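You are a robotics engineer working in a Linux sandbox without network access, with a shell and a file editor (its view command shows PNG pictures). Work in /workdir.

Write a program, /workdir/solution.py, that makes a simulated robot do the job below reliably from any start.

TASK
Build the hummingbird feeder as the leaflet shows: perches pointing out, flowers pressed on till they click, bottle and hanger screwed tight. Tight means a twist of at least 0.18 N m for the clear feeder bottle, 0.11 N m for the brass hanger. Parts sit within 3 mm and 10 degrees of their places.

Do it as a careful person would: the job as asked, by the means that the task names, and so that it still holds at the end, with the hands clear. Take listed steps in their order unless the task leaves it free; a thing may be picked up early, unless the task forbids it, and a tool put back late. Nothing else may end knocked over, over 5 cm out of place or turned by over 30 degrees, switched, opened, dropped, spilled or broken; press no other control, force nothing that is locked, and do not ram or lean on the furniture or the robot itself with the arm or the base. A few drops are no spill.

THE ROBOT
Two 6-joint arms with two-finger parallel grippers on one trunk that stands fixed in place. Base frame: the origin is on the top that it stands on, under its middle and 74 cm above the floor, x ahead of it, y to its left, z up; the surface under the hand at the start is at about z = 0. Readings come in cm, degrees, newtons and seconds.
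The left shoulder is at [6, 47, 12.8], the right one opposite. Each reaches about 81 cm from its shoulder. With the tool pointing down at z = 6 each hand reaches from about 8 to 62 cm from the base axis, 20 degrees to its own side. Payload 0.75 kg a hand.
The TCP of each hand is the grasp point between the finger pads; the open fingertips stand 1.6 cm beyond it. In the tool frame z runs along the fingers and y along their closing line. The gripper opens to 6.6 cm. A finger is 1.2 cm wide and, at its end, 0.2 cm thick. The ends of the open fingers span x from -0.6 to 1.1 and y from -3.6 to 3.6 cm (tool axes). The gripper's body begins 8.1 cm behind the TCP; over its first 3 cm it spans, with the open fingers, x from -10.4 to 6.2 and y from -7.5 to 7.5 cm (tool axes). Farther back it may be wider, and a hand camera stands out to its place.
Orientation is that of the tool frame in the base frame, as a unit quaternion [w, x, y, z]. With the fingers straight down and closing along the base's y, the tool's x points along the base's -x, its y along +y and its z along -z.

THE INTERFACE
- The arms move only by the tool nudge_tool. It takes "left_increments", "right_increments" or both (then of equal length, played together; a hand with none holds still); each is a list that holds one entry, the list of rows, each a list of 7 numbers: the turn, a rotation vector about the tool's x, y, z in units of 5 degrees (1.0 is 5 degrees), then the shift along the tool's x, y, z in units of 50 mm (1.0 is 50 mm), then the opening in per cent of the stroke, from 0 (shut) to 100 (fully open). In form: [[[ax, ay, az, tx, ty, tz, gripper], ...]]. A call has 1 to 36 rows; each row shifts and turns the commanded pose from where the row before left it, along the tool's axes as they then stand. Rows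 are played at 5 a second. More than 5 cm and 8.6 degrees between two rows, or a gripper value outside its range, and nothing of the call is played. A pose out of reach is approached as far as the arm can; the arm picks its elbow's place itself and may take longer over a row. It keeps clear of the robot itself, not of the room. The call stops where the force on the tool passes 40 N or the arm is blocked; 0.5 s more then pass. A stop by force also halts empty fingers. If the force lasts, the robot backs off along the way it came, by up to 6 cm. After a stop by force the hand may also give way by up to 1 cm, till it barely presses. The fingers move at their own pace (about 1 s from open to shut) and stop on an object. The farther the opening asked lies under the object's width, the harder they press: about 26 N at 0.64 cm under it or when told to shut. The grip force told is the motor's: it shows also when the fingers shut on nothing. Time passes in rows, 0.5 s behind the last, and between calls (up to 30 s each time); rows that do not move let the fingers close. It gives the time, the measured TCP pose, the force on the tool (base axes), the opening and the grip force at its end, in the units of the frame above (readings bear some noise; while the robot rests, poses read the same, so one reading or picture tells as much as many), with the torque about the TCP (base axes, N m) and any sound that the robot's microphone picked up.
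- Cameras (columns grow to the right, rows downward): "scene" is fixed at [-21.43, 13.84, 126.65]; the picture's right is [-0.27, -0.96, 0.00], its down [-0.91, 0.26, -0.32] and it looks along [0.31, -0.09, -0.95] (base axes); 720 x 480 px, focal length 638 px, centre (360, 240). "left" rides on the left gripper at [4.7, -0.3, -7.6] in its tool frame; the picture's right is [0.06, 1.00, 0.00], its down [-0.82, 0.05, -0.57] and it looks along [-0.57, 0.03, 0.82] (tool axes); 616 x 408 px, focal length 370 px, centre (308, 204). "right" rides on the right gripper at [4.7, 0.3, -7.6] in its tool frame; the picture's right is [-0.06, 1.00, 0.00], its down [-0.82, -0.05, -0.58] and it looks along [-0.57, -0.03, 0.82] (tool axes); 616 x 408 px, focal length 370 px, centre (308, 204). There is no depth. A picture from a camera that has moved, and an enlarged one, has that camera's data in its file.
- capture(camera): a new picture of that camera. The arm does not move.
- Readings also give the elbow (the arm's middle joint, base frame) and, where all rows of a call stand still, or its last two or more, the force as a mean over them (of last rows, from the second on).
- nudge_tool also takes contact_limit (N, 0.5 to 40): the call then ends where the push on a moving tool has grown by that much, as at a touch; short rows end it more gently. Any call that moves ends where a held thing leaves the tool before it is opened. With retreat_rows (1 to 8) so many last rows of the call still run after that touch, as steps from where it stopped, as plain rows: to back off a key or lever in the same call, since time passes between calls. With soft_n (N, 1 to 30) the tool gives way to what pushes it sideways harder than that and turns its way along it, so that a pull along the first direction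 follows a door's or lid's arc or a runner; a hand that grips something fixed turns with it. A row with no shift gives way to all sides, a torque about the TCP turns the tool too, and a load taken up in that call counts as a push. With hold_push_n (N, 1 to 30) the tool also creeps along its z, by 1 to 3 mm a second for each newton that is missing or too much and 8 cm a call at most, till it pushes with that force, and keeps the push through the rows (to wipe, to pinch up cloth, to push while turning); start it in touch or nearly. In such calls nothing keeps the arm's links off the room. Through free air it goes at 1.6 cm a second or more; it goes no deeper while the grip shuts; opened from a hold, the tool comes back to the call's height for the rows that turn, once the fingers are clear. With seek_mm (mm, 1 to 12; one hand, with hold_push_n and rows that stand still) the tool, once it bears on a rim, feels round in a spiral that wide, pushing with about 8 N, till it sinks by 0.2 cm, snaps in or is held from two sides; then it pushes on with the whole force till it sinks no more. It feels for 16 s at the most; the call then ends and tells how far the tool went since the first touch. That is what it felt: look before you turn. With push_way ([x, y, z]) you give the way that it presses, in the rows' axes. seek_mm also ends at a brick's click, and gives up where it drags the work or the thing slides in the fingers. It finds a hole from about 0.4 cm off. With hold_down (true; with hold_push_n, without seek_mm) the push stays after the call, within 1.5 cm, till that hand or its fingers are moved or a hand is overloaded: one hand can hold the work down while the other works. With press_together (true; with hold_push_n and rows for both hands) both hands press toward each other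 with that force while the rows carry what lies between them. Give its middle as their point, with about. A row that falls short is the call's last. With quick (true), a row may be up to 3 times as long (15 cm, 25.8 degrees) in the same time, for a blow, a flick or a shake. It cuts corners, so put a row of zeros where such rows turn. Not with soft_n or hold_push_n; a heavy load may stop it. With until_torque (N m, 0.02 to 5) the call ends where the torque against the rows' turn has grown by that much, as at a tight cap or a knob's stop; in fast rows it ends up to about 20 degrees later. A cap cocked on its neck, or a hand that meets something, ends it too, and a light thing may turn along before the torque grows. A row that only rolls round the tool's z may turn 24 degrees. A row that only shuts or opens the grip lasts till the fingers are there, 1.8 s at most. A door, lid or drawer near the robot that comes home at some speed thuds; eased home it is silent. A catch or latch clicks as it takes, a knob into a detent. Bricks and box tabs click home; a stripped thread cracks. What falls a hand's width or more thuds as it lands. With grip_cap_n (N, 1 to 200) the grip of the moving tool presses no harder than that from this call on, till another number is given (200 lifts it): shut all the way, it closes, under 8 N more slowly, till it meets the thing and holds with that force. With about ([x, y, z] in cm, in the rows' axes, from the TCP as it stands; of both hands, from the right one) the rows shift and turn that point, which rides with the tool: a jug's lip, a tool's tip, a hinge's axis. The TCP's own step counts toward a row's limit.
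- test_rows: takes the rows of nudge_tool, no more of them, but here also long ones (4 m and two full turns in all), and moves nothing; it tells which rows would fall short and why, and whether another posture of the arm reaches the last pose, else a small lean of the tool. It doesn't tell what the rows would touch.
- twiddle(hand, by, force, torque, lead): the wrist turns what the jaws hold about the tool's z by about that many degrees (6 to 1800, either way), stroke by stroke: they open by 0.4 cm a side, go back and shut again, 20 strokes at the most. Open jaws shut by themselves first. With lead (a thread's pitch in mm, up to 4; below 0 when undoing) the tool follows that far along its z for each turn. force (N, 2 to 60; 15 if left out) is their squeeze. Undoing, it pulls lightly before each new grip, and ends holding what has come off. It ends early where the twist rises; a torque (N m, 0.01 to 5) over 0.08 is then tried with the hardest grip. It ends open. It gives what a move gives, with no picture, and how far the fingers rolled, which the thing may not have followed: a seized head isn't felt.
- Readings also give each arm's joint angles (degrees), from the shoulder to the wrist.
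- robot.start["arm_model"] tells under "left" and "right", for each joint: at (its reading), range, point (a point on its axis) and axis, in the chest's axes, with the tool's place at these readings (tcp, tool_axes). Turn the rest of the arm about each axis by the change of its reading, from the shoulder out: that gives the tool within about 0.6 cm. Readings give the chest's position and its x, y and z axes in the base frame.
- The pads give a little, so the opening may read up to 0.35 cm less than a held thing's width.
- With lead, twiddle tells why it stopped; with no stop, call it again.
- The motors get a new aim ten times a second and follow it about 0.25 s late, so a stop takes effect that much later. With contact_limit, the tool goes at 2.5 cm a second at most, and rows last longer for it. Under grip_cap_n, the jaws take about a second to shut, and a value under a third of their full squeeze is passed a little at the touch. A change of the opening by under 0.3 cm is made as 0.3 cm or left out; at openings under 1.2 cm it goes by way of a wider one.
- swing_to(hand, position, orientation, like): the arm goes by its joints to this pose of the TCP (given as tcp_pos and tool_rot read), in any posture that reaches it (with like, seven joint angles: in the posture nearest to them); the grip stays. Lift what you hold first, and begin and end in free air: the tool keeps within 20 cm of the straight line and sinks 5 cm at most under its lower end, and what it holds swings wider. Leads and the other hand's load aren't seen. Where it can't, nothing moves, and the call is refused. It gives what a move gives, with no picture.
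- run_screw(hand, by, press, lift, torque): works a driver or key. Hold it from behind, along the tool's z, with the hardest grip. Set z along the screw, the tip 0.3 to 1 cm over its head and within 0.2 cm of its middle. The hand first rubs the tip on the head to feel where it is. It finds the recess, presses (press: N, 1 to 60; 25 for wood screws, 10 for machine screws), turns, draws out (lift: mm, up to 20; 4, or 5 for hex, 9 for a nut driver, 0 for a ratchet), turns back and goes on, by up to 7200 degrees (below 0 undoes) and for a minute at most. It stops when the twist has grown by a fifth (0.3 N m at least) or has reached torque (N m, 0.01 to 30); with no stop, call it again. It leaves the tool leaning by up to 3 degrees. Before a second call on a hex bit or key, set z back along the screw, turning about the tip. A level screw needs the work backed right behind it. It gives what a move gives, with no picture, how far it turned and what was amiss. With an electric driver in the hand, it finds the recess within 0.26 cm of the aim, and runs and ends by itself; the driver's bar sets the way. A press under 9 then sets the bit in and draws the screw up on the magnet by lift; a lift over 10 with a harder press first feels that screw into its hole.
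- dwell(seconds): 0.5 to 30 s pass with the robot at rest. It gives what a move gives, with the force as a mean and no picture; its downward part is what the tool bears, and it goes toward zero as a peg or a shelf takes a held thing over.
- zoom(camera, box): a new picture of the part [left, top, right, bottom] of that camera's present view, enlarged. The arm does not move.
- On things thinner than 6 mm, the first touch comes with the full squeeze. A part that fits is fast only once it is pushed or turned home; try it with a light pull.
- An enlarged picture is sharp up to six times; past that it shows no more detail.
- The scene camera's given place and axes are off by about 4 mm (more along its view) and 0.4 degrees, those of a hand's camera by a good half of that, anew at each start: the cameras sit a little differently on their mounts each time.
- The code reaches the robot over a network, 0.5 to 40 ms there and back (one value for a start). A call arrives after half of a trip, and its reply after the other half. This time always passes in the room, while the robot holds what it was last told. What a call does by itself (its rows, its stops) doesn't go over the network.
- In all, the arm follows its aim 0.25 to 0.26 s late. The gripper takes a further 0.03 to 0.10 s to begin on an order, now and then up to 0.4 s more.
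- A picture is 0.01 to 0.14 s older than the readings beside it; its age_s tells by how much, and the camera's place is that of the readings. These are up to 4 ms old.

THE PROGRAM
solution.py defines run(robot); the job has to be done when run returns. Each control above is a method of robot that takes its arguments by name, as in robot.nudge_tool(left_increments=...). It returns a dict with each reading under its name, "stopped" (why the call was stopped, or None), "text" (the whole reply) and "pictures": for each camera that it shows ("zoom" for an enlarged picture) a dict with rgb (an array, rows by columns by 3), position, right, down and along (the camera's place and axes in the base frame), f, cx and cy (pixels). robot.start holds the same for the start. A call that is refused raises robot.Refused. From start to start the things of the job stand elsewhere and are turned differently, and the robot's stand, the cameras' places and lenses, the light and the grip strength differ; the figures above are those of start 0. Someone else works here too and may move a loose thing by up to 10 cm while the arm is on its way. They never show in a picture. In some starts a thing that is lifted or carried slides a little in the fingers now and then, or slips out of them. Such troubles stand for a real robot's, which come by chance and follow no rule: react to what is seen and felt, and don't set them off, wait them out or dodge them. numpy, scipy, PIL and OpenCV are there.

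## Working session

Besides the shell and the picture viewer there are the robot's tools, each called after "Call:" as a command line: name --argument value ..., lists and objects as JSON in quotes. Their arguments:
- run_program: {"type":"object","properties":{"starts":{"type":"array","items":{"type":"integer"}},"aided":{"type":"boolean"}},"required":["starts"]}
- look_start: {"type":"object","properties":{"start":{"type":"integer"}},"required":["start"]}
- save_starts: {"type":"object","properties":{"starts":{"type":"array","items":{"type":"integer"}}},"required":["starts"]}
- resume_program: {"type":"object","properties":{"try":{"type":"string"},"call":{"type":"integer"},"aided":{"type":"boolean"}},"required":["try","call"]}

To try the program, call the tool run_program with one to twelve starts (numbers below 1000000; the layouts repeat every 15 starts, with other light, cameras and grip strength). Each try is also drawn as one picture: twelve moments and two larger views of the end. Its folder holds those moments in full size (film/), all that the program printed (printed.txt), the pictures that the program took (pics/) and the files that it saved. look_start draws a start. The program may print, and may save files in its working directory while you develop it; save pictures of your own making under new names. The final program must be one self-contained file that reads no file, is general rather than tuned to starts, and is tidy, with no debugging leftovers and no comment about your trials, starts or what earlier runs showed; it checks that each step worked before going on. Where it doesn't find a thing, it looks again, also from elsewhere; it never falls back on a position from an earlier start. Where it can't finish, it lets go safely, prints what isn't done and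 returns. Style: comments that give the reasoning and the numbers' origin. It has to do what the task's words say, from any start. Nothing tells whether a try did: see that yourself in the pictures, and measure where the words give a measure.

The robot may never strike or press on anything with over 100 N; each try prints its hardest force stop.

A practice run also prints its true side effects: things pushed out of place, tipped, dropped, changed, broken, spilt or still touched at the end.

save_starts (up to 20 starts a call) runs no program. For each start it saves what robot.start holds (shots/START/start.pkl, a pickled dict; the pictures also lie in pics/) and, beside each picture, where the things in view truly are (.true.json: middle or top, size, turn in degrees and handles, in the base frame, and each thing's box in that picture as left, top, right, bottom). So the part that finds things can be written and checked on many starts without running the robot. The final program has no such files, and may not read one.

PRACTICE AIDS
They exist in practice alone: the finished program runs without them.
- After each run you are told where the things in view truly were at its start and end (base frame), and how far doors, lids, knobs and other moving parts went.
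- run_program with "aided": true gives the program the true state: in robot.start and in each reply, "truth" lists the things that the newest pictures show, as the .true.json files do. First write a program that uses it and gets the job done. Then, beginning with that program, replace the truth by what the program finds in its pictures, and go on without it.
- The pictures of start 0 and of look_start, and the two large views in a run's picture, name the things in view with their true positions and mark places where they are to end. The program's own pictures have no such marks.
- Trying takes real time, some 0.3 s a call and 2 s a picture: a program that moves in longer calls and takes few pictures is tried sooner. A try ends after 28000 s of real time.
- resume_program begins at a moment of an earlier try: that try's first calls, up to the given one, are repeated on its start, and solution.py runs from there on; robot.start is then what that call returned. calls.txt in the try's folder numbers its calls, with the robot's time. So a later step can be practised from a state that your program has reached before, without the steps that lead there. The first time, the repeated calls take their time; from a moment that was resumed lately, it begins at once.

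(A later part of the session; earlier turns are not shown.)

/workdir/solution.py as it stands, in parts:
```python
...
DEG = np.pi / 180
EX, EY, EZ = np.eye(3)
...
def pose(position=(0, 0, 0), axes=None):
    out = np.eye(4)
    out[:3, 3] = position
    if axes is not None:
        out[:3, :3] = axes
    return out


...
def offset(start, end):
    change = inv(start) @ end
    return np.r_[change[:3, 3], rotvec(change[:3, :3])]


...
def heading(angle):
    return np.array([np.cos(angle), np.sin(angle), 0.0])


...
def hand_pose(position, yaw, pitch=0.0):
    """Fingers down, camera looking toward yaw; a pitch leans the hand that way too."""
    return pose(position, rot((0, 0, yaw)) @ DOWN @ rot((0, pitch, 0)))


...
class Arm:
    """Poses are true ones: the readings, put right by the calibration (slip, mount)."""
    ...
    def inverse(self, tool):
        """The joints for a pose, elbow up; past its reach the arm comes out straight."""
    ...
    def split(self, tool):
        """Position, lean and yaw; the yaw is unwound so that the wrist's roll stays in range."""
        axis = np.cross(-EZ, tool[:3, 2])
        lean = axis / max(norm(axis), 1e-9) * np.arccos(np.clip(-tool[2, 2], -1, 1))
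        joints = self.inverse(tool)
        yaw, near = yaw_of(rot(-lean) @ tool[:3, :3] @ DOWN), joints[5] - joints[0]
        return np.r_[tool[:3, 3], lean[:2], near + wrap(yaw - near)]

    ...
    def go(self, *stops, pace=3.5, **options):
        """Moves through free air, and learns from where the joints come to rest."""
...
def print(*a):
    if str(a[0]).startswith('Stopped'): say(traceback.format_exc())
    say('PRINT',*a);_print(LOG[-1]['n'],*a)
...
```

```bash
cd /workdir; cat src/b_vision.py src/c_parts.py src/e_calib.py
```

```text
# ----------------------------------------------------------------------------
# Seeing: a part is a set of convex solids whose edges are fitted to a picture.
# ----------------------------------------------------------------------------

NOTHING, RED, GREEN, YELLOW, DARK, WHITE, BRASS, HOLE, CLEAR, WOOD = range(10)


class Solid:
    """The convex hull of some points. With creases, its inner edges count too."""

    def __init__(self, points, colour, creases=False, edges=True):
        self.points, self.colour = np.asarray(points, float), colour
        hull = ConvexHull(self.points)
        _, first, face = np.unique(hull.equations.round(4) + 0.0, axis=0,
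                                   return_index=True, return_inverse=True)
        self.planes, face = hull.equations[first], face.ravel()
        self.edges = np.array([
            [*np.delete(corners, k), face[i], face[j]]
            for i, corners in enumerate(hull.simplices) if edges
            for k, j in enumerate(hull.neighbors[i]) if j > i and face[i] != face[j]],
            int).reshape(-1, 4)
        normals = self.planes[self.edges[:, 2:], :3]
        self.sharp = creases & ((normals[:, 0] * normals[:, 1]).sum(1) < 0.5)
        self.middle = self.points.mean(0)
        self.radius = norm(self.points - self.middle).max()

    def moved(self, frame):
        out = copy(self)
        out.points, out.middle, out.planes = apply(frame, self.points), apply(frame, self.middle), self.planes @ inv(frame)
        return out

    def entry(self, eye, rays):
        """At what multiple of each ray from the eye it enters the solid (inf: never)."""
        out = np.full(len(rays), np.inf)
        near = norm(np.cross(rays, self.middle - eye)) < self.radius * norm(rays)
        if near.any():
            slope = rays[near] @ self.planes[:, :3].T
            slope[slope == 0] = 1e-12
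            reach = -(self.planes[:, :3] @ eye + self.planes[:, 3]) / slope
            enter = np.where(slope < 0, reach, 0).max(1)
            leave = np.where(slope > 0, reach, np.inf).min(1)
            out[near] = np.where(enter < leave, enter, np.inf)
        return out


def block(xs, ys, zs, frame=np.eye(4)):
    return apply(frame, [(x, y, z) for x in xs for y in ys for z in zs])


def lathe(profile, sides=24, frame=np.eye(4)):
    """The points of a turned shape, from its (radius, height) profile."""
    turn = np.arange(sides) * 2 * np.pi / sides
    return apply(frame, np.vstack([np.c_[r * np.cos(turn), r * np.sin(turn), np.full(sides, z)]
                                   for r, z in profile]))


def cast(bodies, rays):
    """Depth multiple and colour of what rays from the camera meet first among (solids, pose)."""
    depth, colour = np.full(len(rays), np.inf), np.full(len(rays), NOTHING)
    for solids, frame in bodies:
        eye, local = inv(frame)[:3, 3], rays @ frame[:3, :3]
        for solid in solids:
            entry = solid.entry(eye, local)
            colour[entry < depth] = solid.colour
            depth = np.minimum(depth, entry)
    return depth, colour


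def ramp(value, low, high):
    return np.clip((value - low) / (high - low), 0, 1)


def likeness(rgb, colour):
    """How much white-balanced pixels look like a colour, from 0 to 1.

    Ratios are used, so that shade matters little. After balancing, the wooden
    top has green / red = 0.83 and blue / red = 0.45; in deep shade 0.7 and 0.3.
    """
    r, g, b = np.moveaxis(rgb + 2.0, -1, 0)
    top = np.maximum(r, g)
    if colour == RED:  # a sheen makes it pink, but green and blue stay alike
        return ramp((r - g) / (np.abs(g - b) + 0.12 * r + 6), 0.9, 1.7) * ramp(r, 22, 36)
    if colour == GREEN:  # between the fingers it may be all but black
        return np.maximum(ramp(g / r, 0.88, 1.1) * ramp(g / b, 1.25, 1.6), 0.6 * ramp(top, 36, 22))
    if colour in (YELLOW, BRASS):
        return ramp(b / r, 0.3, 0.12) * ramp(g / r, 0.33, 0.48) * ramp(g / r, 1.1, 1.0) * ramp(r, 45, 75)
    if colour == DARK:
        return ramp(top, 75, 45)
    if colour == WHITE:
        return ramp(b / top, 0.58, 0.72) * ramp(g / r, 0.75, 0.85) * ramp(top, 70, 110)
    return np.ones_like(r)


def told_camera(picture):
    axes = np.column_stack([picture["right"], picture["down"], picture["along"]])
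    return pose(picture["position"], Rotation.from_matrix(axes).as_matrix())


class View:
    """A picture from a hand's camera, with its pinhole model and the arm's state."""

    def __init__(self, picture, arm):
        self.rgb = picture["rgb"].astype(np.float32) * np.float32(arm.gain)
        self.height, self.width = self.rgb.shape[:2]
        self.f, self.centre = picture["f"], np.array([picture["cx"], picture["cy"]]) - 0.5
        self.arm, self.likes = arm, {}
        self.joints = arm.inverse(told_camera(picture) @ inv(arm.told_mount))
        self.fingers = (fingers(arm.width), inv(arm.mount))
        self.load = [(MODEL[arm.load.kind], inv(arm.mount) @ arm.load.frame)] if arm.load else []
        self.free = np.ones((self.height, self.width), np.uint8)  # where fingers and load hide nothing
        for solids, frame in (self.fingers, *self.load):
            for solid in solids:
                corners = np.clip(self.project(apply(frame, solid.points)), -2e4, 2e4)
                cv2.fillConvexPoly(self.free, cv2.convexHull(corners.astype(np.int32)), 0)
        self.free = cv2.erode(self.free, np.ones((15, 15), np.uint8))

    @property
    def camera(self):
        """Where the camera truly was, by the newest calibration."""
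        return self.arm.forward(self.joints + self.arm.slip) @ self.arm.mount

    def like(self, colour):
        if colour not in self.likes:
            self.likes[colour] = likeness(cv2.blur(self.rgb, (3, 3)), colour)
        return self.likes[colour]

    def project(self, points):
        return self.centre + self.f * points[..., :2] / np.maximum(points[..., 2:], 1e-3)

    def rays(self, pixels):
        pixels = np.asarray(pixels, float)
        return np.concatenate([(pixels - self.centre) / self.f, np.ones_like(pixels[..., :1])], -1)

    def inside(self, pixels, margin=0):
        return ((pixels >= margin) & (pixels <= [self.width - 1 - margin, self.height - 1 - margin])).all(-1)

    def sample(self, pixels):
        flat = pixels.reshape(len(pixels), -1, 2).astype(np.float32)
        return cv2.remap(self.rgb, flat[..., 0], flat[..., 1], cv2.INTER_LINEAR,
                         borderMode=cv2.BORDER_REPLICATE).reshape(*pixels.shape[:-1], 3)


class Outline:
    """Points on those edges of a posed part that a view ought to show."""

    def __init__(self, view, solids, frame, others=(), spacing=4.0):
        eye = inv(frame)[:3, 3]
        ends, sides, inner, colour, source = [], [], [], [], []
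        for index, solid in enumerate(solids):
            facing = (solid.planes[:, :3] @ eye + solid.planes[:, 3] > 0)[solid.edges[:, 2:]]
            crease = facing.all(1) & solid.sharp
            shown = crease | (facing.sum(1) == 1)
            ends.append(solid.points[solid.edges[shown, :2]])
            inner.append(crease[shown])
            sides.append(np.tile(solid.middle, (shown.sum(), 1)))
            colour.append(np.full(shown.sum(), solid.colour))
            source.append(np.c_[np.full(shown.sum(), index), solid.edges[shown, :2]])
        ends, sides, inner, colour, source = map(np.concatenate, (ends, sides, inner, colour, source))
        seen = apply(frame, ends)
        run = np.diff(view.project(seen), axis=1)[:, 0]
        length = norm(run) * (seen[..., 2].min(1) > 1.0)
        count = np.minimum(np.ceil(length / spacing), 150).astype(int)
        edge = np.repeat(np.arange(len(ends)), count)
        part = (np.arange(len(edge)) - (np.cumsum(count) - count)[edge] + 0.5) / count[edge]
        points = ends[edge, 0] + part[:, None] * (ends[edge, 1] - ends[edge, 0])
        seen = apply(frame, points)
        pixels = view.project(seen)
        normals = run[edge] @ np.array([[0.0, 1.0], [-1.0, 0.0]]) / length[edge, None]
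        normals *= np.sign(((pixels - view.project(apply(frame, sides[edge]))) * normals).sum(1) + 1e-9)[:, None]

        # An edge counts if the rays just beside it get as far as it does, and
        # if it is more than a seam where one solid runs into its neighbour.
        keep = np.flatnonzero(view.inside(pixels, 3))
        bodies = [(solids, frame), *others]
        depth, behind = cast(bodies, view.rays(pixels[keep] + 0.6 * normals[keep]))
        gap = depth - seen[keep, 2]
        differs = np.where(behind == WHITE, YELLOW, behind) != colour[edge[keep]]  # a flower's heart is flush
        good = np.where(inner[edge[keep]], gap > -0.12, gap > np.where(differs, -0.12, 0.25))
        if others:
            for side in (-2.5, 2.5):
                depth = cast(others, view.rays(pixels[keep] + side * normals[keep]))[0]
                good &= depth > seen[keep, 2]
        keep, edge = keep[good], edge[keep[good]]
        self.points, self.pixels, self.normals = points[keep], pixels[keep], normals[keep]
        self.colour, self.faint = colour[edge], inner[edge] | ~differs[good]
        self.weight = np.minimum(length[edge] / count[edge] / spacing, 1) * np.where(self.faint, 0.35, 1)
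        self.source, self.part = source[edge], part[keep]

    def match(self, view, reach):
        """How far along its normal (px) the picture shows each point's edge, and how surely."""
        if not len(self.points):
            return np.zeros(0), np.zeros(0)
        half, pad = int(2 * reach), 5  # in steps of half a pixel
        along = np.arange(-half - pad, half + pad + 1) / 2
        line = self.pixels[:, None] + along[:, None] * self.normals[:, None]
        beside = self.normals[:, None, ::-1] * (1, -1)
        rgb = (view.sample(line - beside) + view.sample(line) + view.sample(line + beside)) / 3
        slope = norm(rgb[:, 2:] - rgb[:, :-2])[:, pad - 2:2 - pad]
        peak = (slope[:, 1:-1] >= slope[:, :-2]) & (slope[:, 1:-1] > slope[:, 2:])
        before, after = rgb[:, pad - 4:-pad - 4], rgb[:, pad + 4:4 - pad]
        score = np.zeros(peak.shape)
        for colour in np.unique(self.colour):
            rows = self.colour == colour
            within, beyond = likeness(before[rows], colour), likeness(after[rows], colour)
            if colour == HOLE:  # mostly dark, but the table may shine through
                contrast = (after[rows].max(-1) + 5) / (before[rows].max(-1) + 5)
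                border = ramp(contrast, 1.15, 1.5) + 0.6 * ramp(contrast, 0.6, 0.4)
            else:
                border = np.where(self.faint[rows, None] | (colour in (CLEAR, WOOD)), beyond, ramp(within - beyond, 0.1, 0.6))
            score[rows] = within * border
        strength = slope[:, 1:-1] / (slope[:, 1:-1] + 6 + 0.04 * (before + after).max(-1))
        score *= peak * strength * view.inside(line[:, pad:-pad], 1)
        best = (score * np.exp(-0.5 * (along[pad:-pad] / (0.8 * reach)) ** 2)).argmax(1)
        rows = np.arange(len(best))
        a, b, c = (slope[rows, best + k] for k in range(3))
        shift = along[pad + best] + 0.25 * np.clip((a - c) / np.minimum(a - 2 * b + c, -1e-6), -1, 1)
        return shift, ramp(score[rows, best], 0.12, 0.45)

    def jacobian(self, view, frame):
        """Pixels along the normals for a small change of the part's pose, in its own axes."""
        seen = apply(frame, self.points)
        pull = np.c_[self.normals, -(self.normals * seen[:, :2]).sum(1) / seen[:, 2]]
        pull = (pull * view.f / seen[:, 2:]) @ frame[:3, :3]
        return np.c_[pull, np.cross(self.points, pull)]


class Fit:
    """A part's pose in a view: starts at a guess that is good to the given spread.

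    The spread is six deviations, in the part's own axes.
    quality is the share of its strong edges that the picture shows in place.
    """

    # Neighbouring edge points err together, so each counts as one of 1.5 px.
    NOISE = 1.5

    def __init__(self, view, solids, guess, spread, others=(), reaches=(12, 8, 5, 3, 2.5)):
        prior = np.diag(spread ** -2.0)
        self.solids, self.frame, self.quality = solids, guess, 0.0
        for reach in reaches:
            outline = Outline(view, solids, self.frame, others, 4.0 if reach < 6 else 6.0)
            if outline.weight.sum() < 4:
                return
            shift, sure = outline.match(view, reach)
            jacobian, drift = outline.jacobian(view, self.frame), offset(guess, self.frame)
            change = np.zeros(6)
            for scale in np.array([1, 0.6, 0.4, 0.28, 0.22, 0.22]) * reach:
                miss = shift - jacobian @ change
                weight = outline.weight * sure / (1 + (miss / scale) ** 2) ** 2 / self.NOISE ** 2
                info = jacobian.T @ (weight[:, None] * jacobian) + prior
                change = np.linalg.solve(info, jacobian.T @ (weight * shift) - prior @ drift)
            self.frame = self.frame @ step(change)
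        strong = outline.weight * np.where(outline.faint, 0.3, 1)
        self.quality = (strong * sure * (np.abs(shift - jacobian @ change) < 1.2)).sum() / strong.sum()
        self.covariance = np.linalg.inv(info)


# ----------------------------------------------------------------------------
# The parts. Sizes were measured in enlarged pictures; each origin is on the
# part's own axis, at its underside.
# ----------------------------------------------------------------------------

FIFTH = 72 * DEG
DECK_Z, NECK_Z = 2.2, 4.0                  # the base's flat top, and its neck's
PEG_R, PEG_Z, TAB_Z = 7.3, 2.2, 0.78       # square pegs, on tabs round the rim
NIPPLE_R, NIPPLE_Z = 4.6, 3.2
STUD_Z, LID_Z = 14.2, 11.1                 # on the bottle
RIDGE_Z = 1.8                              # of the gasket's rest
LEAN = 30 * DEG                            # of the leaflet, an A3 sheet on a stand


def spot(radius, z, frame=np.eye(4), sides=16):
    """A hole, seen as a dark disc on the face that it opens into."""
    return Solid(lathe([(radius, z), (radius, z + 0.01)], sides, frame), HOLE)


def make_base():
    solids = [Solid(lathe([(5.7, 0.05), (6.2, 0.49), (6.2, 1.97), (5.98, DECK_Z)], 72), RED),
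              Solid(lathe([(1.11, DECK_Z), (1.11, 3.6), (0.76, NECK_Z)]), RED),
              spot(0.74, NECK_Z, sides=24)]
    for k in range(5):
        ray = upright(0, 0, 0, k * FIFTH)
        nipple = ray @ pose((NIPPLE_R, 0, 0))
        solids += [Solid(block((5.9, 8.28), (-0.88, 0.88), (0.06, TAB_Z - 0.02), ray), RED),
                   Solid(block((PEG_R - 0.35, PEG_R + 0.35), (-0.35, 0.35), (TAB_Z - 0.02, PEG_Z), ray), RED, True),
                   Solid(lathe([(0.345, DECK_Z), (0.345, 3.0), (0.16, NIPPLE_Z)], 12, nipple), RED),
                   spot(0.148, NIPPLE_Z, nipple, 12)]
    return solids


def make_perch():
    """The stem runs along x, from the square sleeve to the bar."""
    bar = [(0.355 * np.cos(a), end * (1.77 + 0.355 * np.sin(a))) for end in (-1, 1) for a in (0, 0.5, 1, 1.4)]
    return [Solid(block((-0.785, 0.785), (-0.785, 0.785), (0, 1.56)), GREEN, True),
            Solid(block((-0.39, 0.39), (-0.39, 0.39), (1.56, 1.57)), HOLE),
            Solid(block((0.78, 3.12), (-0.335, 0.335), (0.07, 0.54)), GREEN),
            Solid(lathe(bar, 12, pose((3.12, 0, 0.39), rot((np.pi / 2, 0, 0)))), GREEN)]


def make_flower():
    """One petal lies along x."""
    petal = [(0.573 * np.cos(a), 1.45 + 0.23 * np.sin(a)) for a in (-0.9, -0.35, 0.1, 0.5, 1)]
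    return [Solid(lathe([(0.95, 0), (0.95, 1.35)]), YELLOW),
            Solid(lathe([(0.6, 1.35), (0.6, 1.53)], 10), WHITE, edges=False), spot(0.143, 1.53, sides=12),
            *(Solid(lathe(petal, 16, pose(0.806 * heading(k * FIFTH))), YELLOW) for k in range(5))]


def make_hanger():
    """The ring stands in the x-z plane."""
    tube = lathe([(0.22, 0)], 6, pose((1.124, 0, 0)))
    cuts = [apply(pose((0, 0, 2.85), rot((0, k * 30 * DEG, 0))), tube) for k in range(13)]
    return [Solid(lathe([(1.22, 0), (1.22, 1.44), (0.3, 1.8)]), BRASS),
            *(Solid(np.vstack(cuts[k:k + 2]), BRASS) for k in range(12))]


def make_gasket(width=3.8):
    """Between the fingers the ring is squashed along y."""
    sector = [(1.2, 0), (1.9, 0), (1.2, 0.39), (1.9, 0.39)]
    cuts = [np.array([(*(r * heading(k * 15 * DEG))[:2], z) for r, z in sector]) for k in range(25)]
    return [Solid(np.vstack(cuts[k:k + 2]) * (1, width / 3.8, 1), DARK) for k in range(24)]


def make_rest():
    """The gasket lies across this wooden block's ridge, which runs along x."""
    return [Solid(block((-3, 3), (-3, 3), (0, 0.8)), WOOD),
            Solid(block((-2.8, 2.8), (-0.5, 0.5), (0.8, RIDGE_Z)), CLEAR, True)]


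def make_bottle():
    return [Solid(lathe([(2.07, 0), (2.07, 1.42)], 32), RED),
            Solid(lathe([(2.07, 1.42), (2.8, 3.2), (2.8, 10.2), (2.5, 10.55)], 48), CLEAR),
            Solid(lathe([(2.5, 10.55), (2.5, 11.04), (2.38, LID_Z)], 48), RED),
            Solid(lathe([(0.39, LID_Z), (0.39, 14.04), (0.23, STUD_Z)], 16), RED)]


def make_cup():
    return [Solid(lathe([(2.44, 0), (2.69, 0.21), (2.69, 2.0)], 48), RED),
            spot(2.4, 1.995, sides=48), spot(0.45, 2.0, sides=20)]


MODEL = dict(base=make_base(), perch=make_perch(), flower=make_flower(), gasket=make_gasket(),
             bottle=make_bottle(), cup=make_cup(), hanger=make_hanger(), rest=make_rest())


def fingers(width):
    """The fingers in the tool's axes, as far as they hide things from the hand's camera."""
    cuts = [((-0.14, 0.83), (0, 0.25), 1.62), ((-2.6, 2.5), (0.67, 2.33), -5)]
    return [Solid(points * (1, side, 1) + (0, side * width / 2, 0), DARK, edges=False) for side in (-1, 1)
            for points in (np.vstack([block(xs, ys, [z]) for xs, ys, z in cuts]), block((-2, 2), (0.9, 7), (-7, -3.6)))]


def calibrate(sightings, base):
    """Finds each arm's joint offsets and camera mount from fits of the standing base.

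    sightings are (arm, joints, fit). The spreads are the robot's stated errors.
    Returns the base's pose and each sighting's misfit, in standard deviations.
    """
    arms = list({arm.side: arm for arm, _, _ in sightings}.values())
    spread = np.r_[10, 10, 1, np.tile(np.r_[np.full(6, 3 * DEG), np.full(3, 0.23), np.full(3, 0.3 * DEG)], len(arms))]
    # Even a perfect fit is only as good as the arm repeats: 0.3 mm and 0.1 degree.
    floor = np.diag(np.r_[np.full(3, 0.03), np.full(3, 0.1 * DEG)] ** 2)
    weights = [np.linalg.cholesky(np.linalg.inv(fit.covariance + floor)).T for _, _, fit in sightings]

    def misfits(values):
        frame = base @ upright(values[0], values[1], 0, values[2])
        for arm, own in zip(arms, values[3:].reshape(-1, 12)):
            arm.slip, arm.mount = own[:6].copy(), arm.told_mount @ step(own[6:])
        return frame, np.array([weight @ offset(fit.frame, inv(arm.forward(joints + arm.slip) @ arm.mount) @ frame)
                                for weight, (arm, joints, fit) in zip(weights, sightings)])

    found = least_squares(lambda x: np.r_[misfits(x * spread)[1].ravel(), x], np.zeros(len(spread)),
                          loss="soft_l1", f_scale=2.5, max_nfev=40)
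    frame, left = misfits(found.x * spread)
    return frame, norm(left)
```

```bash
cd /workdir; cat src/g_find.py; cat dev/xt.py; cat dev/trace.py; cat dev/tr.sh dev/replay.py dev/ed.py
```

```text
# ----------------------------------------------------------------------------
# Finding: pictures are laid out as a plan of the table and searched for shapes.
# ----------------------------------------------------------------------------

SCALE, CORNER, EXTENT = 4, np.array([-25.0, -55.0]), (340, 440)  # px a cm, cm, px

Look = namedtuple("Look", "count colour height period stencils fits")

# For each part: how many there are, the colour and the height that it shows from
# above, the turn after which it looks the same again (0: it is round), and at how
# many turns within that its shape is tried, and then its edges.
LOOKS = dict(base=Look(1, RED, 1.5, FIFTH, 9, 1), perch=Look(5, GREEN, 0.7, 2 * np.pi, 24, 1),
             flower=Look(5, YELLOW, 1.4, FIFTH, 1, 3), gasket=Look(1, DARK, 0.3, 0, 1, 1),
             bottle=Look(1, RED, 11, 0, 1, 1), cup=Look(1, RED, 1.4, 0, 1, 1),
             hanger=Look(1, BRASS, 1.2, np.pi, 1, 6), rest=Look(1, CLEAR, 0.8, np.pi, 1, 12))
PARTS = ("perch", "flower", "gasket", "bottle", "cup", "hanger")


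def balance(views):
    """Sets one camera's gain so that the wooden top, which fills most views, has its usual colour."""
    rgb = np.vstack([view.rgb[:view.height // 2].reshape(-1, 3)[::23] for view in views]) + 1
    r, g, b = rgb.T
    wood = rgb[(r > 50) & (g > 0.68 * r) & (g < r) & (b < 0.72 * g) & (b > 0.3 * g)]
    gain = np.float32([190, 158, 86] / np.median(wood, axis=0) if len(wood) > 1000 else np.ones(3))
    views[0].arm.gain = views[0].arm.gain * gain
    for view in views:
        view.rgb *= gain


def stencil(kind, yaw):
    """Weights on the plan that sum a part's own colour, and weights for a band round it."""
    colour, size = LOOKS[kind].colour, int(radius_of(kind) * SCALE) + 5
    top = np.zeros((2 * size + 1,) * 2, np.uint8)
    for solid in sorted(MODEL[kind], key=lambda solid: solid.points[:, 2].max()):
        if solid.colour in (colour, WHITE):
            corners = (apply(upright(0, 0, 0, yaw), solid.points)[:, :2] * SCALE + size) * 16
            cv2.fillConvexPoly(top, cv2.convexHull(corners.astype(np.int32)), int(solid.colour == colour), shift=4)
    band = cv2.dilate(top, cv2.getStructuringElement(cv2.MORPH_ELLIPSE, (9, 9))) - top
    return np.float32(top / top.sum()), np.float32(band / band.sum())


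def layer(views, colour, height):
    """How much each place on the plan, at this height, shows a colour."""
    total, weight = np.zeros((2, *EXTENT[::-1]), np.float32)
    grid = np.array([[1 / SCALE, 0, CORNER[0]], [0, 1 / SCALE, CORNER[1]], [0, 0, height], [0, 0, 1]])
    for view in views:
        warp = np.array([[view.f, 0, view.centre[0]], [0, view.f, view.centre[1]], [0, 0, 1]]) @ inv(view.camera)[:3] @ grid
        depth = warp[2, 0] * np.arange(EXTENT[0]) + warp[2, 1] * np.arange(EXTENT[1])[:, None] + warp[2, 2]
        like, free = (cv2.warpPerspective(np.float32(image), warp, EXTENT, flags=cv2.INTER_LINEAR | cv2.WARP_INVERSE_MAP)
                      for image in (view.like(colour), view.free))
        free *= (depth > 4) * (depth < 70) * (30 / np.maximum(depth, 15)) ** 2  # near views count more
        total, weight = total + like * free, weight + free
    return total / np.maximum(weight, 1e-6)


def candidates(views, kind, foot=0.0):
    """Poses at which the views show something like this part, the likeliest first."""
    count, colour, height, period, turns, _ = LOOKS[kind]
    like, white = layer(views, colour, foot + height), layer(views, WHITE, foot + height)
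    scores = []
    for yaw in np.arange(turns) * period / turns:
        own, band = stencil(kind, yaw)
        # White paper all round marks a drawing on the leaflet.
        scores.append(cv2.filter2D(like, -1, own - 0.7 * band) - cv2.filter2D(white, -1, 0.7 * band))
    best, turn = np.max(scores, axis=0), np.argmax(scores, axis=0)
    found = []
    while best.max() > 0.22 and len(found) < count + 3:
        row, column = np.unravel_index(best.argmax(), best.shape)
        found.append(upright(*(CORNER + np.array([column, row]) / SCALE), foot, turn[row, column] * period / turns))
        cv2.circle(best, (int(column), int(row)), int(len(own) / 2 - 3), 0, -1)
    return found


def shown(view, kind, frame):
    """The share of a part that lies in a view and is not behind the fingers."""
    points = apply(inv(view.camera) @ frame, np.vstack([solid.points[::5] for solid in MODEL[kind]]))
    pixels = view.project(points)
    columns, rows = pixels[view.inside(pixels, 2) & (points[:, 2] > 2)].astype(int).T
    return view.free[rows, columns].sum() / len(points)


def locate(view, kind, frame, spread, others=(), turns=1, reaches=(12, 8, 5, 3, 2.5), shape=None):
    """Fits a part near a pose in the room (spread in cm and degrees); the fit's .place is its pose there."""
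    eye, spread = inv(view.camera), np.array(spread) * [1, 1, 1, DEG, DEG, DEG]
    others = [view.fingers, *view.load, *((MODEL[name], eye @ place) for name, place in others)]
    guesses = [frame @ upright(0, 0, 0, (k - turns // 2) * LOOKS[kind].period / turns) for k in range(turns)]
    fit = max((Fit(view, shape or MODEL[kind], eye @ guess, spread, others, reaches) for guess in guesses),
              key=lambda fit: fit.quality)
    fit.place = view.camera @ fit.frame
    return fit


def confirm(views, kind, frame, others=()):
    """The fit of a part near a pose in the first of the three nearest views that shows it, or None."""
    good = sorted((view for view in views if shown(view, kind, frame) > 0.8),
                  key=lambda view: norm(view.camera[:3, 3] - frame[:3, 3]))
    for view in good[:3]:
        fit = locate(view, kind, frame, (0.7, 0.7, 0.1, 0.3, 0.3, 15), others, LOOKS[kind].fits, (16, 10, 6, 3, 2.5))
        if fit.quality > 0.5:
            return fit
    return None


def find(views, kind):
    """The poses of the parts of a kind that stand upright in the views, the surest first."""
    found = []
    for foot in (RIDGE_Z, 0) if kind == "gasket" else (0,):  # on its rest, or else fallen off it
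        fits = [] if found else filter(None, (confirm(views, kind, frame) for frame in candidates(views, kind, foot)))
        for fit in sorted(fits, key=lambda fit: -fit.quality):
            if all(norm(fit.place[:2, 3] - other[:2, 3]) > 1.5 for other in found):
                found.append(flat(fit.place, foot))
    return found


def find_leaflet(views):
    """The pose of the leaflet's lower edge, x into the page: white within its rim, no white below."""
    def on_page(across, up):
        return [(v * np.sin(LEAN), u, 0.8 + v * np.cos(LEAN)) for u in across for v in up]

    row = np.linspace(-20, 20, 11)
    column = np.linspace(2, 14, 6)
    points = np.array([*on_page(row, [0.8, 3]), *on_page([-20.2, 20.2], column),
                       *on_page([-22, 22], column), *((x, u, 0) for u in row for x in (-0.8, -3))])
    sign = np.repeat([1, -1], len(points) // 2)
    centre, best = np.array([18.0, 0, 0]), 0
    for size, counts in (((2, 3, 6 * DEG), (21, 12, 30)), ((0.7, 1, 2 * DEG), (3, 3, 3)), ((0.25, 0.35, 0.7 * DEG), (3, 3, 3))):
        trials = centre + block(*(np.arange(-n, n + 1) * s for s, n in zip(size, counts)))
        trials = trials[np.cos(trials[:, 2]) * np.sign(trials[:, 0] - 15) > 0.8]  # it faces the work
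        cos, sin = np.cos(trials[:, 2:]), np.sin(trials[:, 2:])
        placed = np.stack([trials[:, :1] + cos * points[:, 0] - sin * points[:, 1],
                           trials[:, 1:2] + sin * points[:, 0] + cos * points[:, 1], points[:, 2] + 0 * cos], -1)
        total, weight = np.zeros((2, *placed.shape[:2]))
        for view in views:
            seen = apply(inv(view.camera), placed)
            pixels = view.project(seen)
            within = view.inside(pixels) & (seen[..., 2] > 5)
            columns, rows = pixels[within].astype(int).T
            weight[within] += view.free[rows, columns]
            total[within] += view.free[rows, columns] * view.like(WHITE)[rows, columns]
        white = total / (weight + 0.3)
        scores = (white * sign).sum(1) / (sign > 0).sum()
        centre, best = trials[scores.argmax()], scores.max()
    return upright(*centre[:2], 0, centre[2]) if best > 0.25 else None

def run(robot):
    import pickle,re
    A=Arm(robot,'left');A.go(hand_pose((30,40,12),0));out=[];rng=np.random.default_rng(0)
    for k in range(900):
        b=rng.uniform(-125,10)*DEG;d=rng.uniform(10.5,17);z=rng.choice([1.2,1.2,4,7]);yaw=b+rng.choice([0,0,0,45,-45,90,-90,135,-135,170])*DEG+rng.normal()*5*DEG
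        T=hand_pose(A.shoulder*(1,1,0)+d*heading(b)+z*EZ,yaw,rng.choice([-30,-15,0,0,10,20,30,45])*DEG)
        q=A.inverse(T)
        if (q<A.range[0]).any() or (q>A.range[1]).any(): continue
        M=pose(T[:3,3]+14*heading(b)+3*EZ,T[:3,:3]);M0=hand_pose(M[:3,3],b+wrap(yaw-b)/2)
        rows=[];p=A.aim
        for t in (M0,M,T):
            c=offset(p,t);rows.append([*(c[3:]/5/DEG).tolist(),*(c[:3]/5).tolist(),60]);p=t
        try: r=robot.test_rows(left_increments=[rows])
        except robot.Refused as e: print(e);continue
        out.append((T,r['text']))
    pickle.dump(out,open('t.pkl','wb'));print(len(out),out[0][1][:300],'\n',out[1][1][:300],'\n',A.range/DEG)

# ---- dev tracing (not part of the final program)
import pickle,time,traceback
np.set_printoptions(precision=2, suppress=True, linewidth=200)
LOG=[];TXT=[]
def say(*a): TXT.append('%d %s'%(LOG[-1]['n'],' '.join(str(x) for x in a)))
class Spy:
    def __init__(s,r): s.r=r;s.start=r.start;s.Refused=r.Refused;s.n=0;LOG.append(dict(n=0,call='start',kw={},r=r.start))
    def __getattr__(s,name):
        def f(**kw):
            s.n+=1;out=getattr(s.r,name)(**kw)
            LOG.append(dict(n=s.n,call=name,kw=kw,r=out))
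            if name!='capture' and (out['stopped'] or 'heard' in out['text'] or 'out of reach' in out['text'] or 'short' in out['text']): say('   !!',out['stopped'],ext(out)[:300])
            return out
        return f
def ext(r): return ' | '.join(l for l in r['text'].split('\n') if not l.startswith(('left_','right_','chest','time','left joints','right joints')))
def o6(a,b): return offset(a,b)*[10,10,10,57.3,57.3,57.3]
DEPTH=[0]
_locate=locate
def locate(view,kind,frame,spread,others=(),*a,**k):
    f=_locate(view,kind,frame,spread,others,*a,**k)
    sh=k.get('shape',a[2] if len(a)>2 else None)
    if kind=='base' and sh and len(sh)>len(MODEL['base']): kind='feeder%d'%(len(sh)>len(MODEL['base'])+60)
    if kind=='gasket' and sh: kind='held gasket'
    if not DEPTH[0]:
        say('      fit',kind,'q%.2f'%f.quality,o6(frame,f.place).round(1))
        LOG[view.n].setdefault('fits',[]).append((kind,f.frame,[(n,inv(view.camera)@p) for n,p in others],inv(view.camera)@frame,spread,f.quality))
    return f
_find=find
def find(views,kind):
    DEPTH[0]+=1
    try: out=_find(views,kind)
    finally: DEPTH[0]-=1
    say('   find',kind,' '.join('(%.1f %.1f%s)'%(*f[:2,3],' up' if f[2,3] else '') for f in out));return out
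_cal=calibrate
def calibrate(S,b):
    out=_cal(S,b);say('calib',out[1].round(1),out[0][:2,3],[(a.slip/DEG).round(1) for a in {s[0].side:s[0] for s in S}.values()]);return out
def wrapm(cls,name,pre=None,post=None):
    f=getattr(cls,name)
    def g(self,*a,**k):
        if pre: pre(self,*a,**k)
        out=f(self,*a,**k)
        if post: post(self,out,*a,**k)
        return out
    setattr(cls,name,g)
def st(A):
    r=A.reply;k=A.side+'_';return 'p%s e%s F%s w%.2f'%(A.hand[:3,3].round(1),((A.hand[:3,3]-A.goal[:3,3])*10).round(1),np.array(r.get(k+'mean force',r[k+'ft_force'])),A.width)
def _look(A,v):
    v.n=len(LOG)-1;LOG[-1].update(state=dict(slip=A.slip.copy(),mount=A.mount.copy(),gain=A.gain.copy(),width=A.width))
wrapm(Arm,'look',post=_look)
wrapm(Arm,'approach',pre=lambda A,*a,**k:setattr(A,'n0',len(LOG)),post=lambda A,o,*a,**k:say('    approach x%d'%(len(LOG)-A.n0),st(A)))
wrapm(Arm,'lean',post=lambda A,o,p,*a,**k:say('    lean',p,st(A)))
wrapm(Arm,'grip',post=lambda A,o,p,*a,**k:say('    grip',p,'w',A.width,A.reply[A.side+'_grasp_force']))
wrapm(Arm,'roll',post=lambda A,o,p,*a,**k:say('    roll %.0f tw %.3f M %.2f'%(p/DEG,STIFFNESS[5]*wrap(A.joints-A.inverse(A.aim))[5],A.reply[A.side+'_moment'][2]),st(A)))
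wrapm(Worker,'travel',post=lambda s,o,A,g:say('   travel',A.side,st(A),'yaw %.0f'%(A.split(g)[5]/DEG)))
wrapm(Worker,'take',pre=lambda s,A,t,g:say(' TAKE',t.kind,A.side,t.frame[:2,3],'pitch %.0f'%(np.arcsin(g[2,0])/DEG)))
wrapm(Worker,'shift',pre=lambda s,t,*a:say('SHIFT',t.kind))
wrapm(Worker,'shift_base',pre=lambda s,g:say('SHIFT BASE',o6(flat(s.room.base.frame),g),g[:2,3]))
wrapm(Worker,'search',pre=lambda s,*a:say('SEARCH',*a))
wrapm(Worker,'see_load',post=lambda s,o,A,v:say('     load vs taken',o6(A.taken,A.load.frame).round(1)))
wrapm(Builder,'see_both',post=lambda s,o,*a:say('     miss %.2f'%o))
def snap(s):
    R=s.room;t=lambda x:x and (x.kind,x.frame.copy())
    LOG[-1]['room']=dict(base=t(R.base),rest=t(R.rest),leaflet=R.leaflet,loose=[t(x) for x in R.loose],built=[t(x) for x in R.built],arms=[dict(slip=A.slip.copy(),mount=A.mount.copy(),joints=A.joints.copy(),gain=A.gain.copy()) for A in s.arms],busy=s.busy and s.busy.side)
wrapm(Builder,'add',pre=lambda s,k:(say('ADD',k,'cpu %.0f'%time.process_time()),snap(s)))
wrapm(Builder,'recover',pre=lambda s,*a:say('RECOVER'))
_print=print
def print(*a):
    if str(a[0]).startswith('Stopped'): say(traceback.format_exc())
    say('PRINT',*a);_print(LOG[-1]['n'],*a)
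_run=run
def run(robot):
    try: _run(Spy(robot))
    except Exception: say(traceback.format_exc());_print(traceback.format_exc()[-500:])
    finally:
        say('END cpu %.0f'%time.process_time());open('trace.txt','w').write('\n'.join(TXT)+'\n')
        for e in LOG[1:]:
            for p in e['r'].get('pictures',{}).values(): p['rgb']=cv2.imencode('.png',p['rgb'])[1]
        pickle.dump(LOG,open('log.pkl','wb'))
#!/bin/sh
exec python3 /workdir/dev/tr.py "$@"
# replay(run, upto) -> Builder in the state it had when asking for call upto+1 (code must make the same calls)
from vlib import *
load('a','b','c','d','e','f','g','h','i',g=globals())
class Done(BaseException): pass
class Fake:
    Refused=ValueError
    def __init__(s,L,upto): s.L=L;s.n=0;s.start=L[0]['r'];s.upto=upto
    def __getattr__(s,name):
        def f(**kw):
            if s.n>=min(s.upto,len(s.L)-1): raise Done
            s.n+=1;e=s.L[s.n];assert e['call']==name,(s.n,name)
            r=dict(e['r']);r['pictures']={k:dict(p,rgb=cv2.imdecode(p['rgb'],1)) for k,p in r.get('pictures',{}).items()}
            return r
        return f
def replay(run,upto):
    B=Builder(Fake(log(run),upto))
    try: B.build()
    except Done: pass
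    except Trouble as t: print('trouble',t)
    return B
def restore(run,n):
    """state from the snapshot at an ADD"""
    L=log(run);B=Builder(Fake(L,0));S=L[n]['room'];T=lambda x:x and Thing(*x);R=B.room
    R.base,R.rest,R.leaflet=T(S['base']),T(S['rest']),S['leaflet'];R.loose=[T(x) for x in S['loose']];R.built=[T(x) for x in S['built']]
    for t in R.built: t.fast=True
    for A,s in zip(B.arms,S['arms']):
        A.__dict__.update(s)
        if A.side==S['busy']: B.busy=A
    return B
def sub(path, old, new):
    path='/workdir/src/'+path
    s=open(path).read()
    assert s.count(old)==1,(path,old[:80],s.count(old))
    open(path,'w').write(s.replace(old,new))
def between(path,a,b,new):
    path='/workdir/src/'+path
    s=open(path).read()
    i=s.index(a);j=s.index(b,i) if b else len(s)
    open(path,'w').write(s[:i]+new+s[j:])
```

```bash
cd /workdir; ls runs/031_start6; grep -n -E "!!|PRINT|SHIFT|TAKE" runs/031_start6/trace.txt | tail -50 | cut -c1-330; cat dev/t2.py dev/t3.py | head -60
```

```text
calls.txt
film
film.png
log.pkl
pics
printed.txt
solution.py
trace.txt
61:45  TAKE perch left [27.16 23.42] pitch 10
88:64  TAKE perch left [18.22 20.84] pitch 10
120:84  TAKE perch left [23.08 35.19] pitch 0
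158:114 SHIFT BASE [   0.      0.      0.     -0.     -0.   -135.01] [17.03  2.31]
166:125  TAKE perch left [12.29 33.69] pitch 20
198:148 SHIFT perch
199:148  TAKE perch left [18.32 43.49] pitch 30
209:161  TAKE perch left [23.89 33.98] pitch 10
235:180  TAKE flower left [ 4.12 20.34] pitch 0
265:199    !! None head pan, tilt: [14.0, 68.8] | heard: snap
271:203  TAKE flower left [17.93 25.7 ] pitch 0
295:219    !! None head pan, tilt: [14.0, 68.8] | heard: snap
301:223  TAKE flower left [ 0.15 12.6 ] pitch -10
324:241    !! None head pan, tilt: [14.0, 68.8] | heard: snap
330:245  TAKE flower left [-0.84 32.38] pitch 10
353:261    !! None head pan, tilt: [14.0, 68.8] | heard: snap
359:265  TAKE flower left [-1.51  7.62] pitch 30
362:270    !! None left hand out of reach, approached as far as the arm can: row 1 (row 1: the arm would meet the robot's body; short by 0.9 cm and 0.0 degrees) | head pan, tilt: [14.0, 68.8]
364:270 PRINT Trouble: the hand met something on its way to the flower.
370:275  TAKE flower left [-1.35  7.54] pitch 30
373:280    !! None left hand out of reach, approached as far as the arm can: row 1 (row 1: the arm would meet the robot's body; short by 0.9 cm and 1.0 degrees) | head pan, tilt: [14.0, 68.8]
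375:280 PRINT Trouble: the hand met something on its way to the flower.
377:281    !! None left hand out of reach, approached as far as the arm can: row 1 (row 1: the arm would meet the robot's body; short by 0.3 cm and 0.0 degrees) | head pan, tilt: [14.0, 68.8]
382:285  TAKE flower left [-1.38  7.56] pitch 20
385:290    !! None left hand out of reach, approached as far as the arm can: row 1 (row 1: the arm would meet the robot's body; short by 0.6 cm and 1.0 degrees) | head pan, tilt: [14.0, 68.8]
387:290 PRINT Trouble: the hand met something on its way to the flower.
393:295  TAKE flower left [-1.38  7.53] pitch 20
396:300    !! None left hand out of reach, approached as far as the arm can: row 1 (row 1: the arm would meet the robot's body; short by 0.8 cm and 0.0 degrees) | head pan, tilt: [14.0, 68.8]
398:300 PRINT Trouble: the hand met something on its way to the flower.
400:301    !! None left hand out of reach, approached as far as the arm can: row 1 (row 1: the arm would meet the robot's body; short by 0.4 cm and 0.0 degrees) | head pan, tilt: [14.0, 68.8]
402:303    !! None left hand out of reach, approached as far as the arm can: row 1 (row 1: the arm would meet the robot's body; short by 2.0 cm and 1.0 degrees) | head pan, tilt: [14.0, 68.8]
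403:304    !! None left hand out of reach, approached as far as the arm can: row 1 (row 1: the arm would meet the robot's body; short by 2.7 cm and 2.0 degrees) | head pan, tilt: [14.0, 68.8]
404:304 PRINT Trouble: the left arm was stopped: out of reach.
406:305    !! None left hand out of reach, approached as far as the arm can: row 2 (row 2: the arm would meet the robot's body; short by 0.3 cm and 0.0 degrees) | head pan, tilt: [14.0, 68.8]
408:307    !! stopped in row 1 (left hand): the arm was blocked (arm near the robot's body); the commanded pose is now the measured one head pan, tilt: [14.0, 68.8] | stops so far: 1 | stopped in row 1 (left hand): the arm was blocked (arm near the robot's body); the commanded pose is now the measured one
412:309  TAKE flower left [-1.39  7.55] pitch 30
415:314    !! None left hand out of reach, approached as far as the arm can: row 1 (row 1: the arm would meet the robot's body; short by 0.8 cm and 1.0 degrees) | head pan, tilt: [14.0, 68.8] | stops so far: 1
417:314 PRINT Trouble: the hand met something on its way to the flower.
423:319  TAKE flower left [-1.37  7.54] pitch 30
426:324    !! None left hand out of reach, approached as far as the arm can: row 1 (row 1: the arm would meet the robot's body; short by 0.8 cm and 1.0 degrees) | head pan, tilt: [14.0, 68.8] | stops so far: 1
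428:324 PRINT Trouble: the hand met something on its way to the flower.
430:325    !! None left hand out of reach, approached as far as the arm can: row 2 (row 2: the arm would meet the robot's body; short by 0.3 cm and 0.0 degrees) | head pan, tilt: [14.0, 68.8] | stops so far: 1
435:329  TAKE flower left [-1.38  7.57] pitch 20
438:334    !! None left hand out of reach, approached as far as the arm can: row 1 (row 1: the arm would meet the robot's body; short by 0.7 cm and 1.0 degrees) | head pan, tilt: [14.0, 68.8] | stops so far: 1
440:334 PRINT Trouble: the hand met something on its way to the flower.
446:339  TAKE flower left [-1.34  7.55] pitch 20
449:343    !! None left hand out of reach, approached as far as the arm can: row 3 (row 3: the arm would meet the robot's body; short by 0.3 cm and 0.0 degrees) | head pan, tilt: [14.0, 68.8] | stops so far: 1
450:343 PRINT Trouble: the left arm was stopped: out of reach.
463:348 PRINT Stopped: Trouble('the flower could not be built in')
465:349 PRINT Not built in: 1 x flower, 1 x gasket, 1 x bottle, 1 x cup, 1 x hanger.
from replay import *
import re,collections,types
D=pickle.load(open('/workdir/runs/027_start13/t.pkl','rb'))
A=Arm(types.SimpleNamespace(start=log('026_start13')[0]['r']),'left')
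print(collections.Counter(re.sub(r'[-\d.]+','#',t.split('\n')[0])[:95] for T,t in D).most_common(6))
rows=[]
for T,t in D:
    ok='fall short' not in t
    if not ok and not re.search(r'short: row 3 \(row 3: the arm would meet',t): continue
    s=0 if ok else float(re.search(r'short by ([\d.]+)',t)[1])
    v=T[:3,3]-A.shoulder;b=np.arctan2(v[1],v[0]);m=A.split(T)
    rows.append((T,s,norm(v[:2]),b/DEG,T[2,3],wrap(m[5]-b)/DEG,np.arcsin(T[2,0])/DEG,A.inverse(T)[2]/DEG))
pickle.dump(rows,open('t2.pkl','wb'))
# boundary distance d+short by class
import itertools
for z in (1.2,7):
  print('z',z)
  for y in (0,45,90,135,170):
    o=[]
    for p in (-30,-15,0,10,20,30,45):
        r=[x for x in rows if x[4]==z and abs(abs(x[5])-y)<20 and abs(x[6]-p)<1]
        f=[x[2]+x[1] for x in r if x[1]>0];g=[x[2] for x in r if x[1]==0]
        o.append('%3d:%s/%s'%(p,'%.1f-%.1f'%(min(f),max(f)) if f else '-','%.1f'%min(g) if g else '-'))
    print(y,' '.join(o))
from replay import *
from scipy.optimize import minimize
rows=pickle.load(open('t2.pkl','rb'));ok=np.array([r[1]==0 for r in rows])
P=hand_points(3.96);nb=len(BODY)
# robot's own hand model: a few spheres/capsules along tool axes vs vertical capsule
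TT=np.array([r[0] for r in rows]);sg=np.where(ok,1,-1)
def cyl(W,R,z0,z1):
    out=np.hypot(W[...,0]-6,W[...,1]-47)-R;up=np.maximum(W[...,2]-z1,z0-W[...,2])
    return np.where((out>0)&(up>0),np.hypot(out,up),np.maximum(out,up))
W=np.array([apply(T,P[:,:3]) for T in TT])
def rep(name,gap,x0):
    f=lambda x:np.log1p(np.exp(-sg*gap(x)*3).clip(0,50)).sum()
    r=minimize(f,x0,method='Powell');g=gap(r.x);print(name,r.x,'%.0f'%r.fun,((g>0)!=ok).sum(),'%.1f %.1f'%(g[~ok].max(),g[ok].min()));return g
g=rep('disc',lambda x:(cyl(W,*x[:3])-x[3]-P[:,3]).min(1),[9.2,6,7.5,1.5])
for i in np.argsort(-np.where(ok,-g,g))[:10]: print(ok[i],'g %.1f short %.1f d %.1f b %.0f z %.1f yaw %.0f pitch %.0f'%(g[i],*rows[i][1:7]))
def pts(p): return np.einsum('nij,kj->nki',TT[:,:3,:3],np.array(p))+TT[:,None,:3,3]
def g2(x):
    c=lambda p:cyl(pts(p),0,x[0],x[1]).min(1)
    return np.min([c([(x[2],0,x[3])])-x[4],c([(x[5],y,x[6]) for y in np.linspace(-x[7],x[7],7)])-x[8],c([(x[9],0,x[10])])-x[11],c([(x[12],0,x[13])])-x[14]],0)
g=rep('caps',g2,[5,8,0,-1,12,0,-9,5,12,4,-7,12,-8,-12,10])
for i in np.argsort(-np.where(ok,-g,g))[:6]: print(ok[i],'g %.1f short %.1f d %.1f b %.0f z %.1f yaw %.0f pitch %.0f'%(g[i],*rows[i][1:7]))
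import json
for k in range(15):
    T={}
    for f in glob.glob(f'/workdir/shots/{k}/**/*.true.json',recursive=True):
        j=json.load(open(f));j=j if isinstance(j,list) else j.get('things',j)
        for t in j:
            p=t.get('middle') or t.get('top');T[(t['name'],round(p[0]),round(p[1]))]=np.hypot(p[0]-6,abs(p[1])-47)
    print(k,[(n[0].split()[-1],round(d,1)) for n,d in sorted(T.items(),key=lambda a:a[1]) if d<17.5],end='; ')
```

View /workdir/runs/031_start6/film.png

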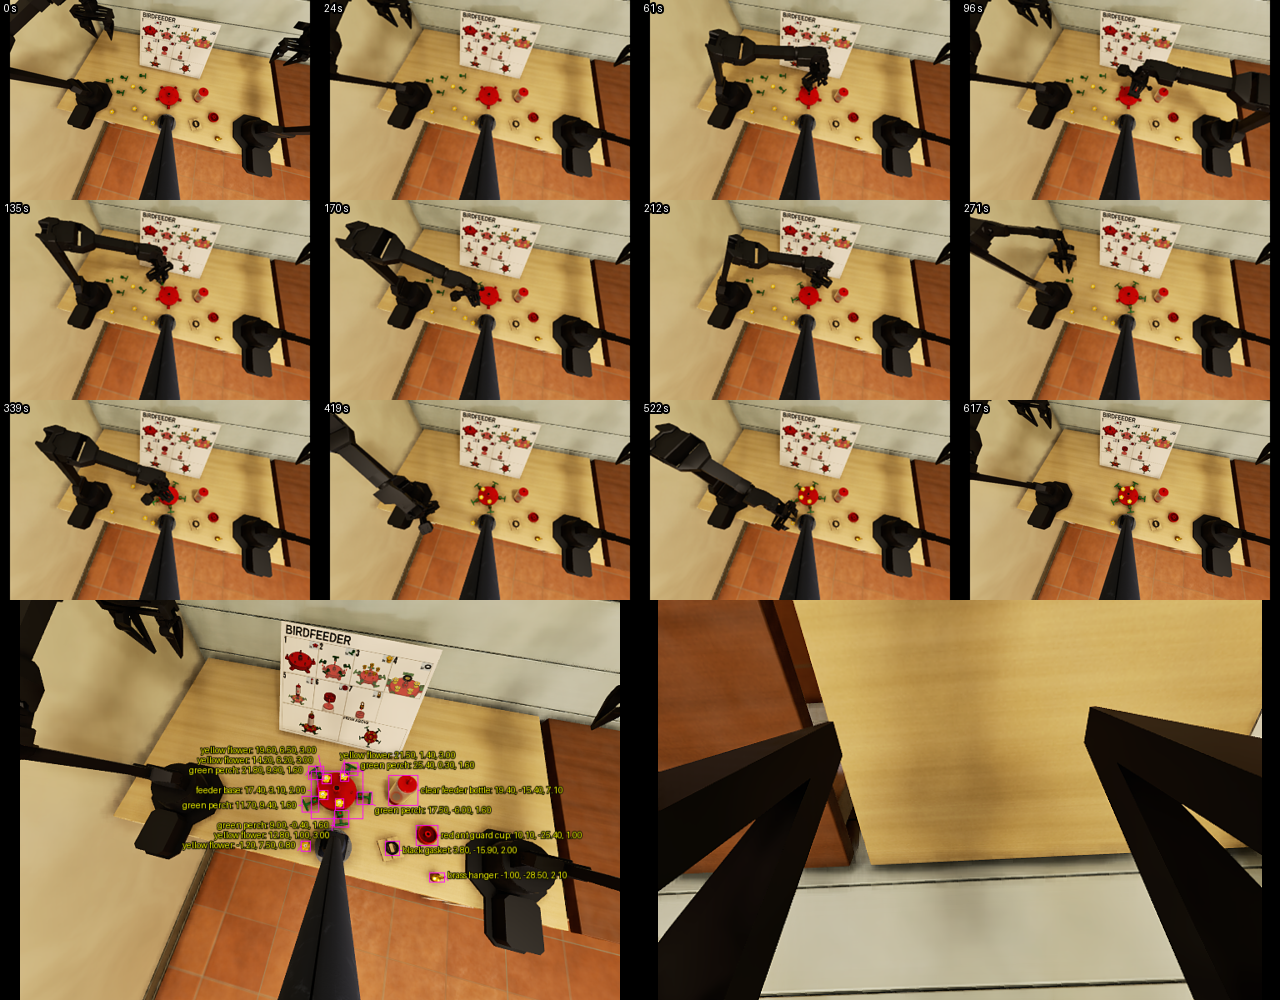

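```bash
cd /workdir; cat > dev/xt.py <<'E'

def run(robot):
    import pickle,re
    A=Arm(robot,'left');A.go(hand_pose((20,30,14),-90*DEG));out=[];rng=np.random.default_rng(0)
    while len(out)<1500:
        b=rng.uniform(-10,130)*DEG;d=rng.uniform(5,13);z=rng.choice([1.2,1.2,1.2,3,6,12,20]);yaw=rng.uniform(-180,180)*DEG
        if z>10: d+=3
        T=hand_pose(d*heading(b)+z*EZ,yaw,rng.choice([-45,-30,-15,0,0,10,20,30,45])*DEG)
        q=A.inverse(T)
        if (q<A.range[0]).any() or (q>A.range[1]).any() or q[2]<24*DEG: continue
        M=pose(T[:3,3]+12*heading(b*.7+.3*1.2)+3*EZ,T[:3,:3]);m=A.split(M);m0=A.split(A.aim)
        M0=hand_pose(M[:3,3],(m[5]+m0[5])/2)
        rows=[];p=A.aim
        for t in (M0,M,T):
            c=offset(p,t);rows.append([*(c[3:]/5/DEG).tolist(),*(c[:3]/5).tolist(),67]);p=t
        try: r=robot.test_rows(left_increments=[rows])
        except robot.Refused as e: print(e);continue
        out.append((T,M,r['text']))
    pickle.dump(out,open('t.pkl','wb'));print(len(out),out[0][2][:300],'\n',out[1][2][:300])
E
cat src/[a-d]_*.py dev/xt.py > solution.py
```

```text
(no output)
```

Call:
run_program --starts '[13]'

```text
start 13: the program ran to its end; ended at 14 s after 1501 calls; force stops 0; side effects: none; picture: runs/032_start13/film.png
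truly, at the start (base frame, cm): feeder base middle [14.4, 5.9, 2.0], turned -89.0 degrees; green perch middle [27.1, 17.0, 0.8], turned -89.0 degrees; green perch middle [26.8, 34.3, 0.8], turned -72.0 degrees; clear feeder bottle middle [18.3, -7.9, 7.1], turned -91.0 degrees
truly, at the end (base frame, cm): feeder base middle [14.4, 5.9, 2.0], turned -89.0 degrees; green perch middle [27.1, 17.0, 0.8], turned -89.0 degrees; green perch middle [26.8, 34.3, 0.8], turned -72.0 degrees; clear feeder bottle middle [18.3, -7.9, 7.1], turned -91.0 degrees; leaflet middle [45.4, 3.5, 13.3], turned -100.0 degrees; gasket rest middle [8.1, -8.1, 0.9], turned -81.0 degrees
1500 left hand would fall short: row 3 (row 3: the arm would meet the robot's body; short by 2.7 cm and 0.0 degrees; no clear posture reaches the last pose from here) 
 every row is in reach
```

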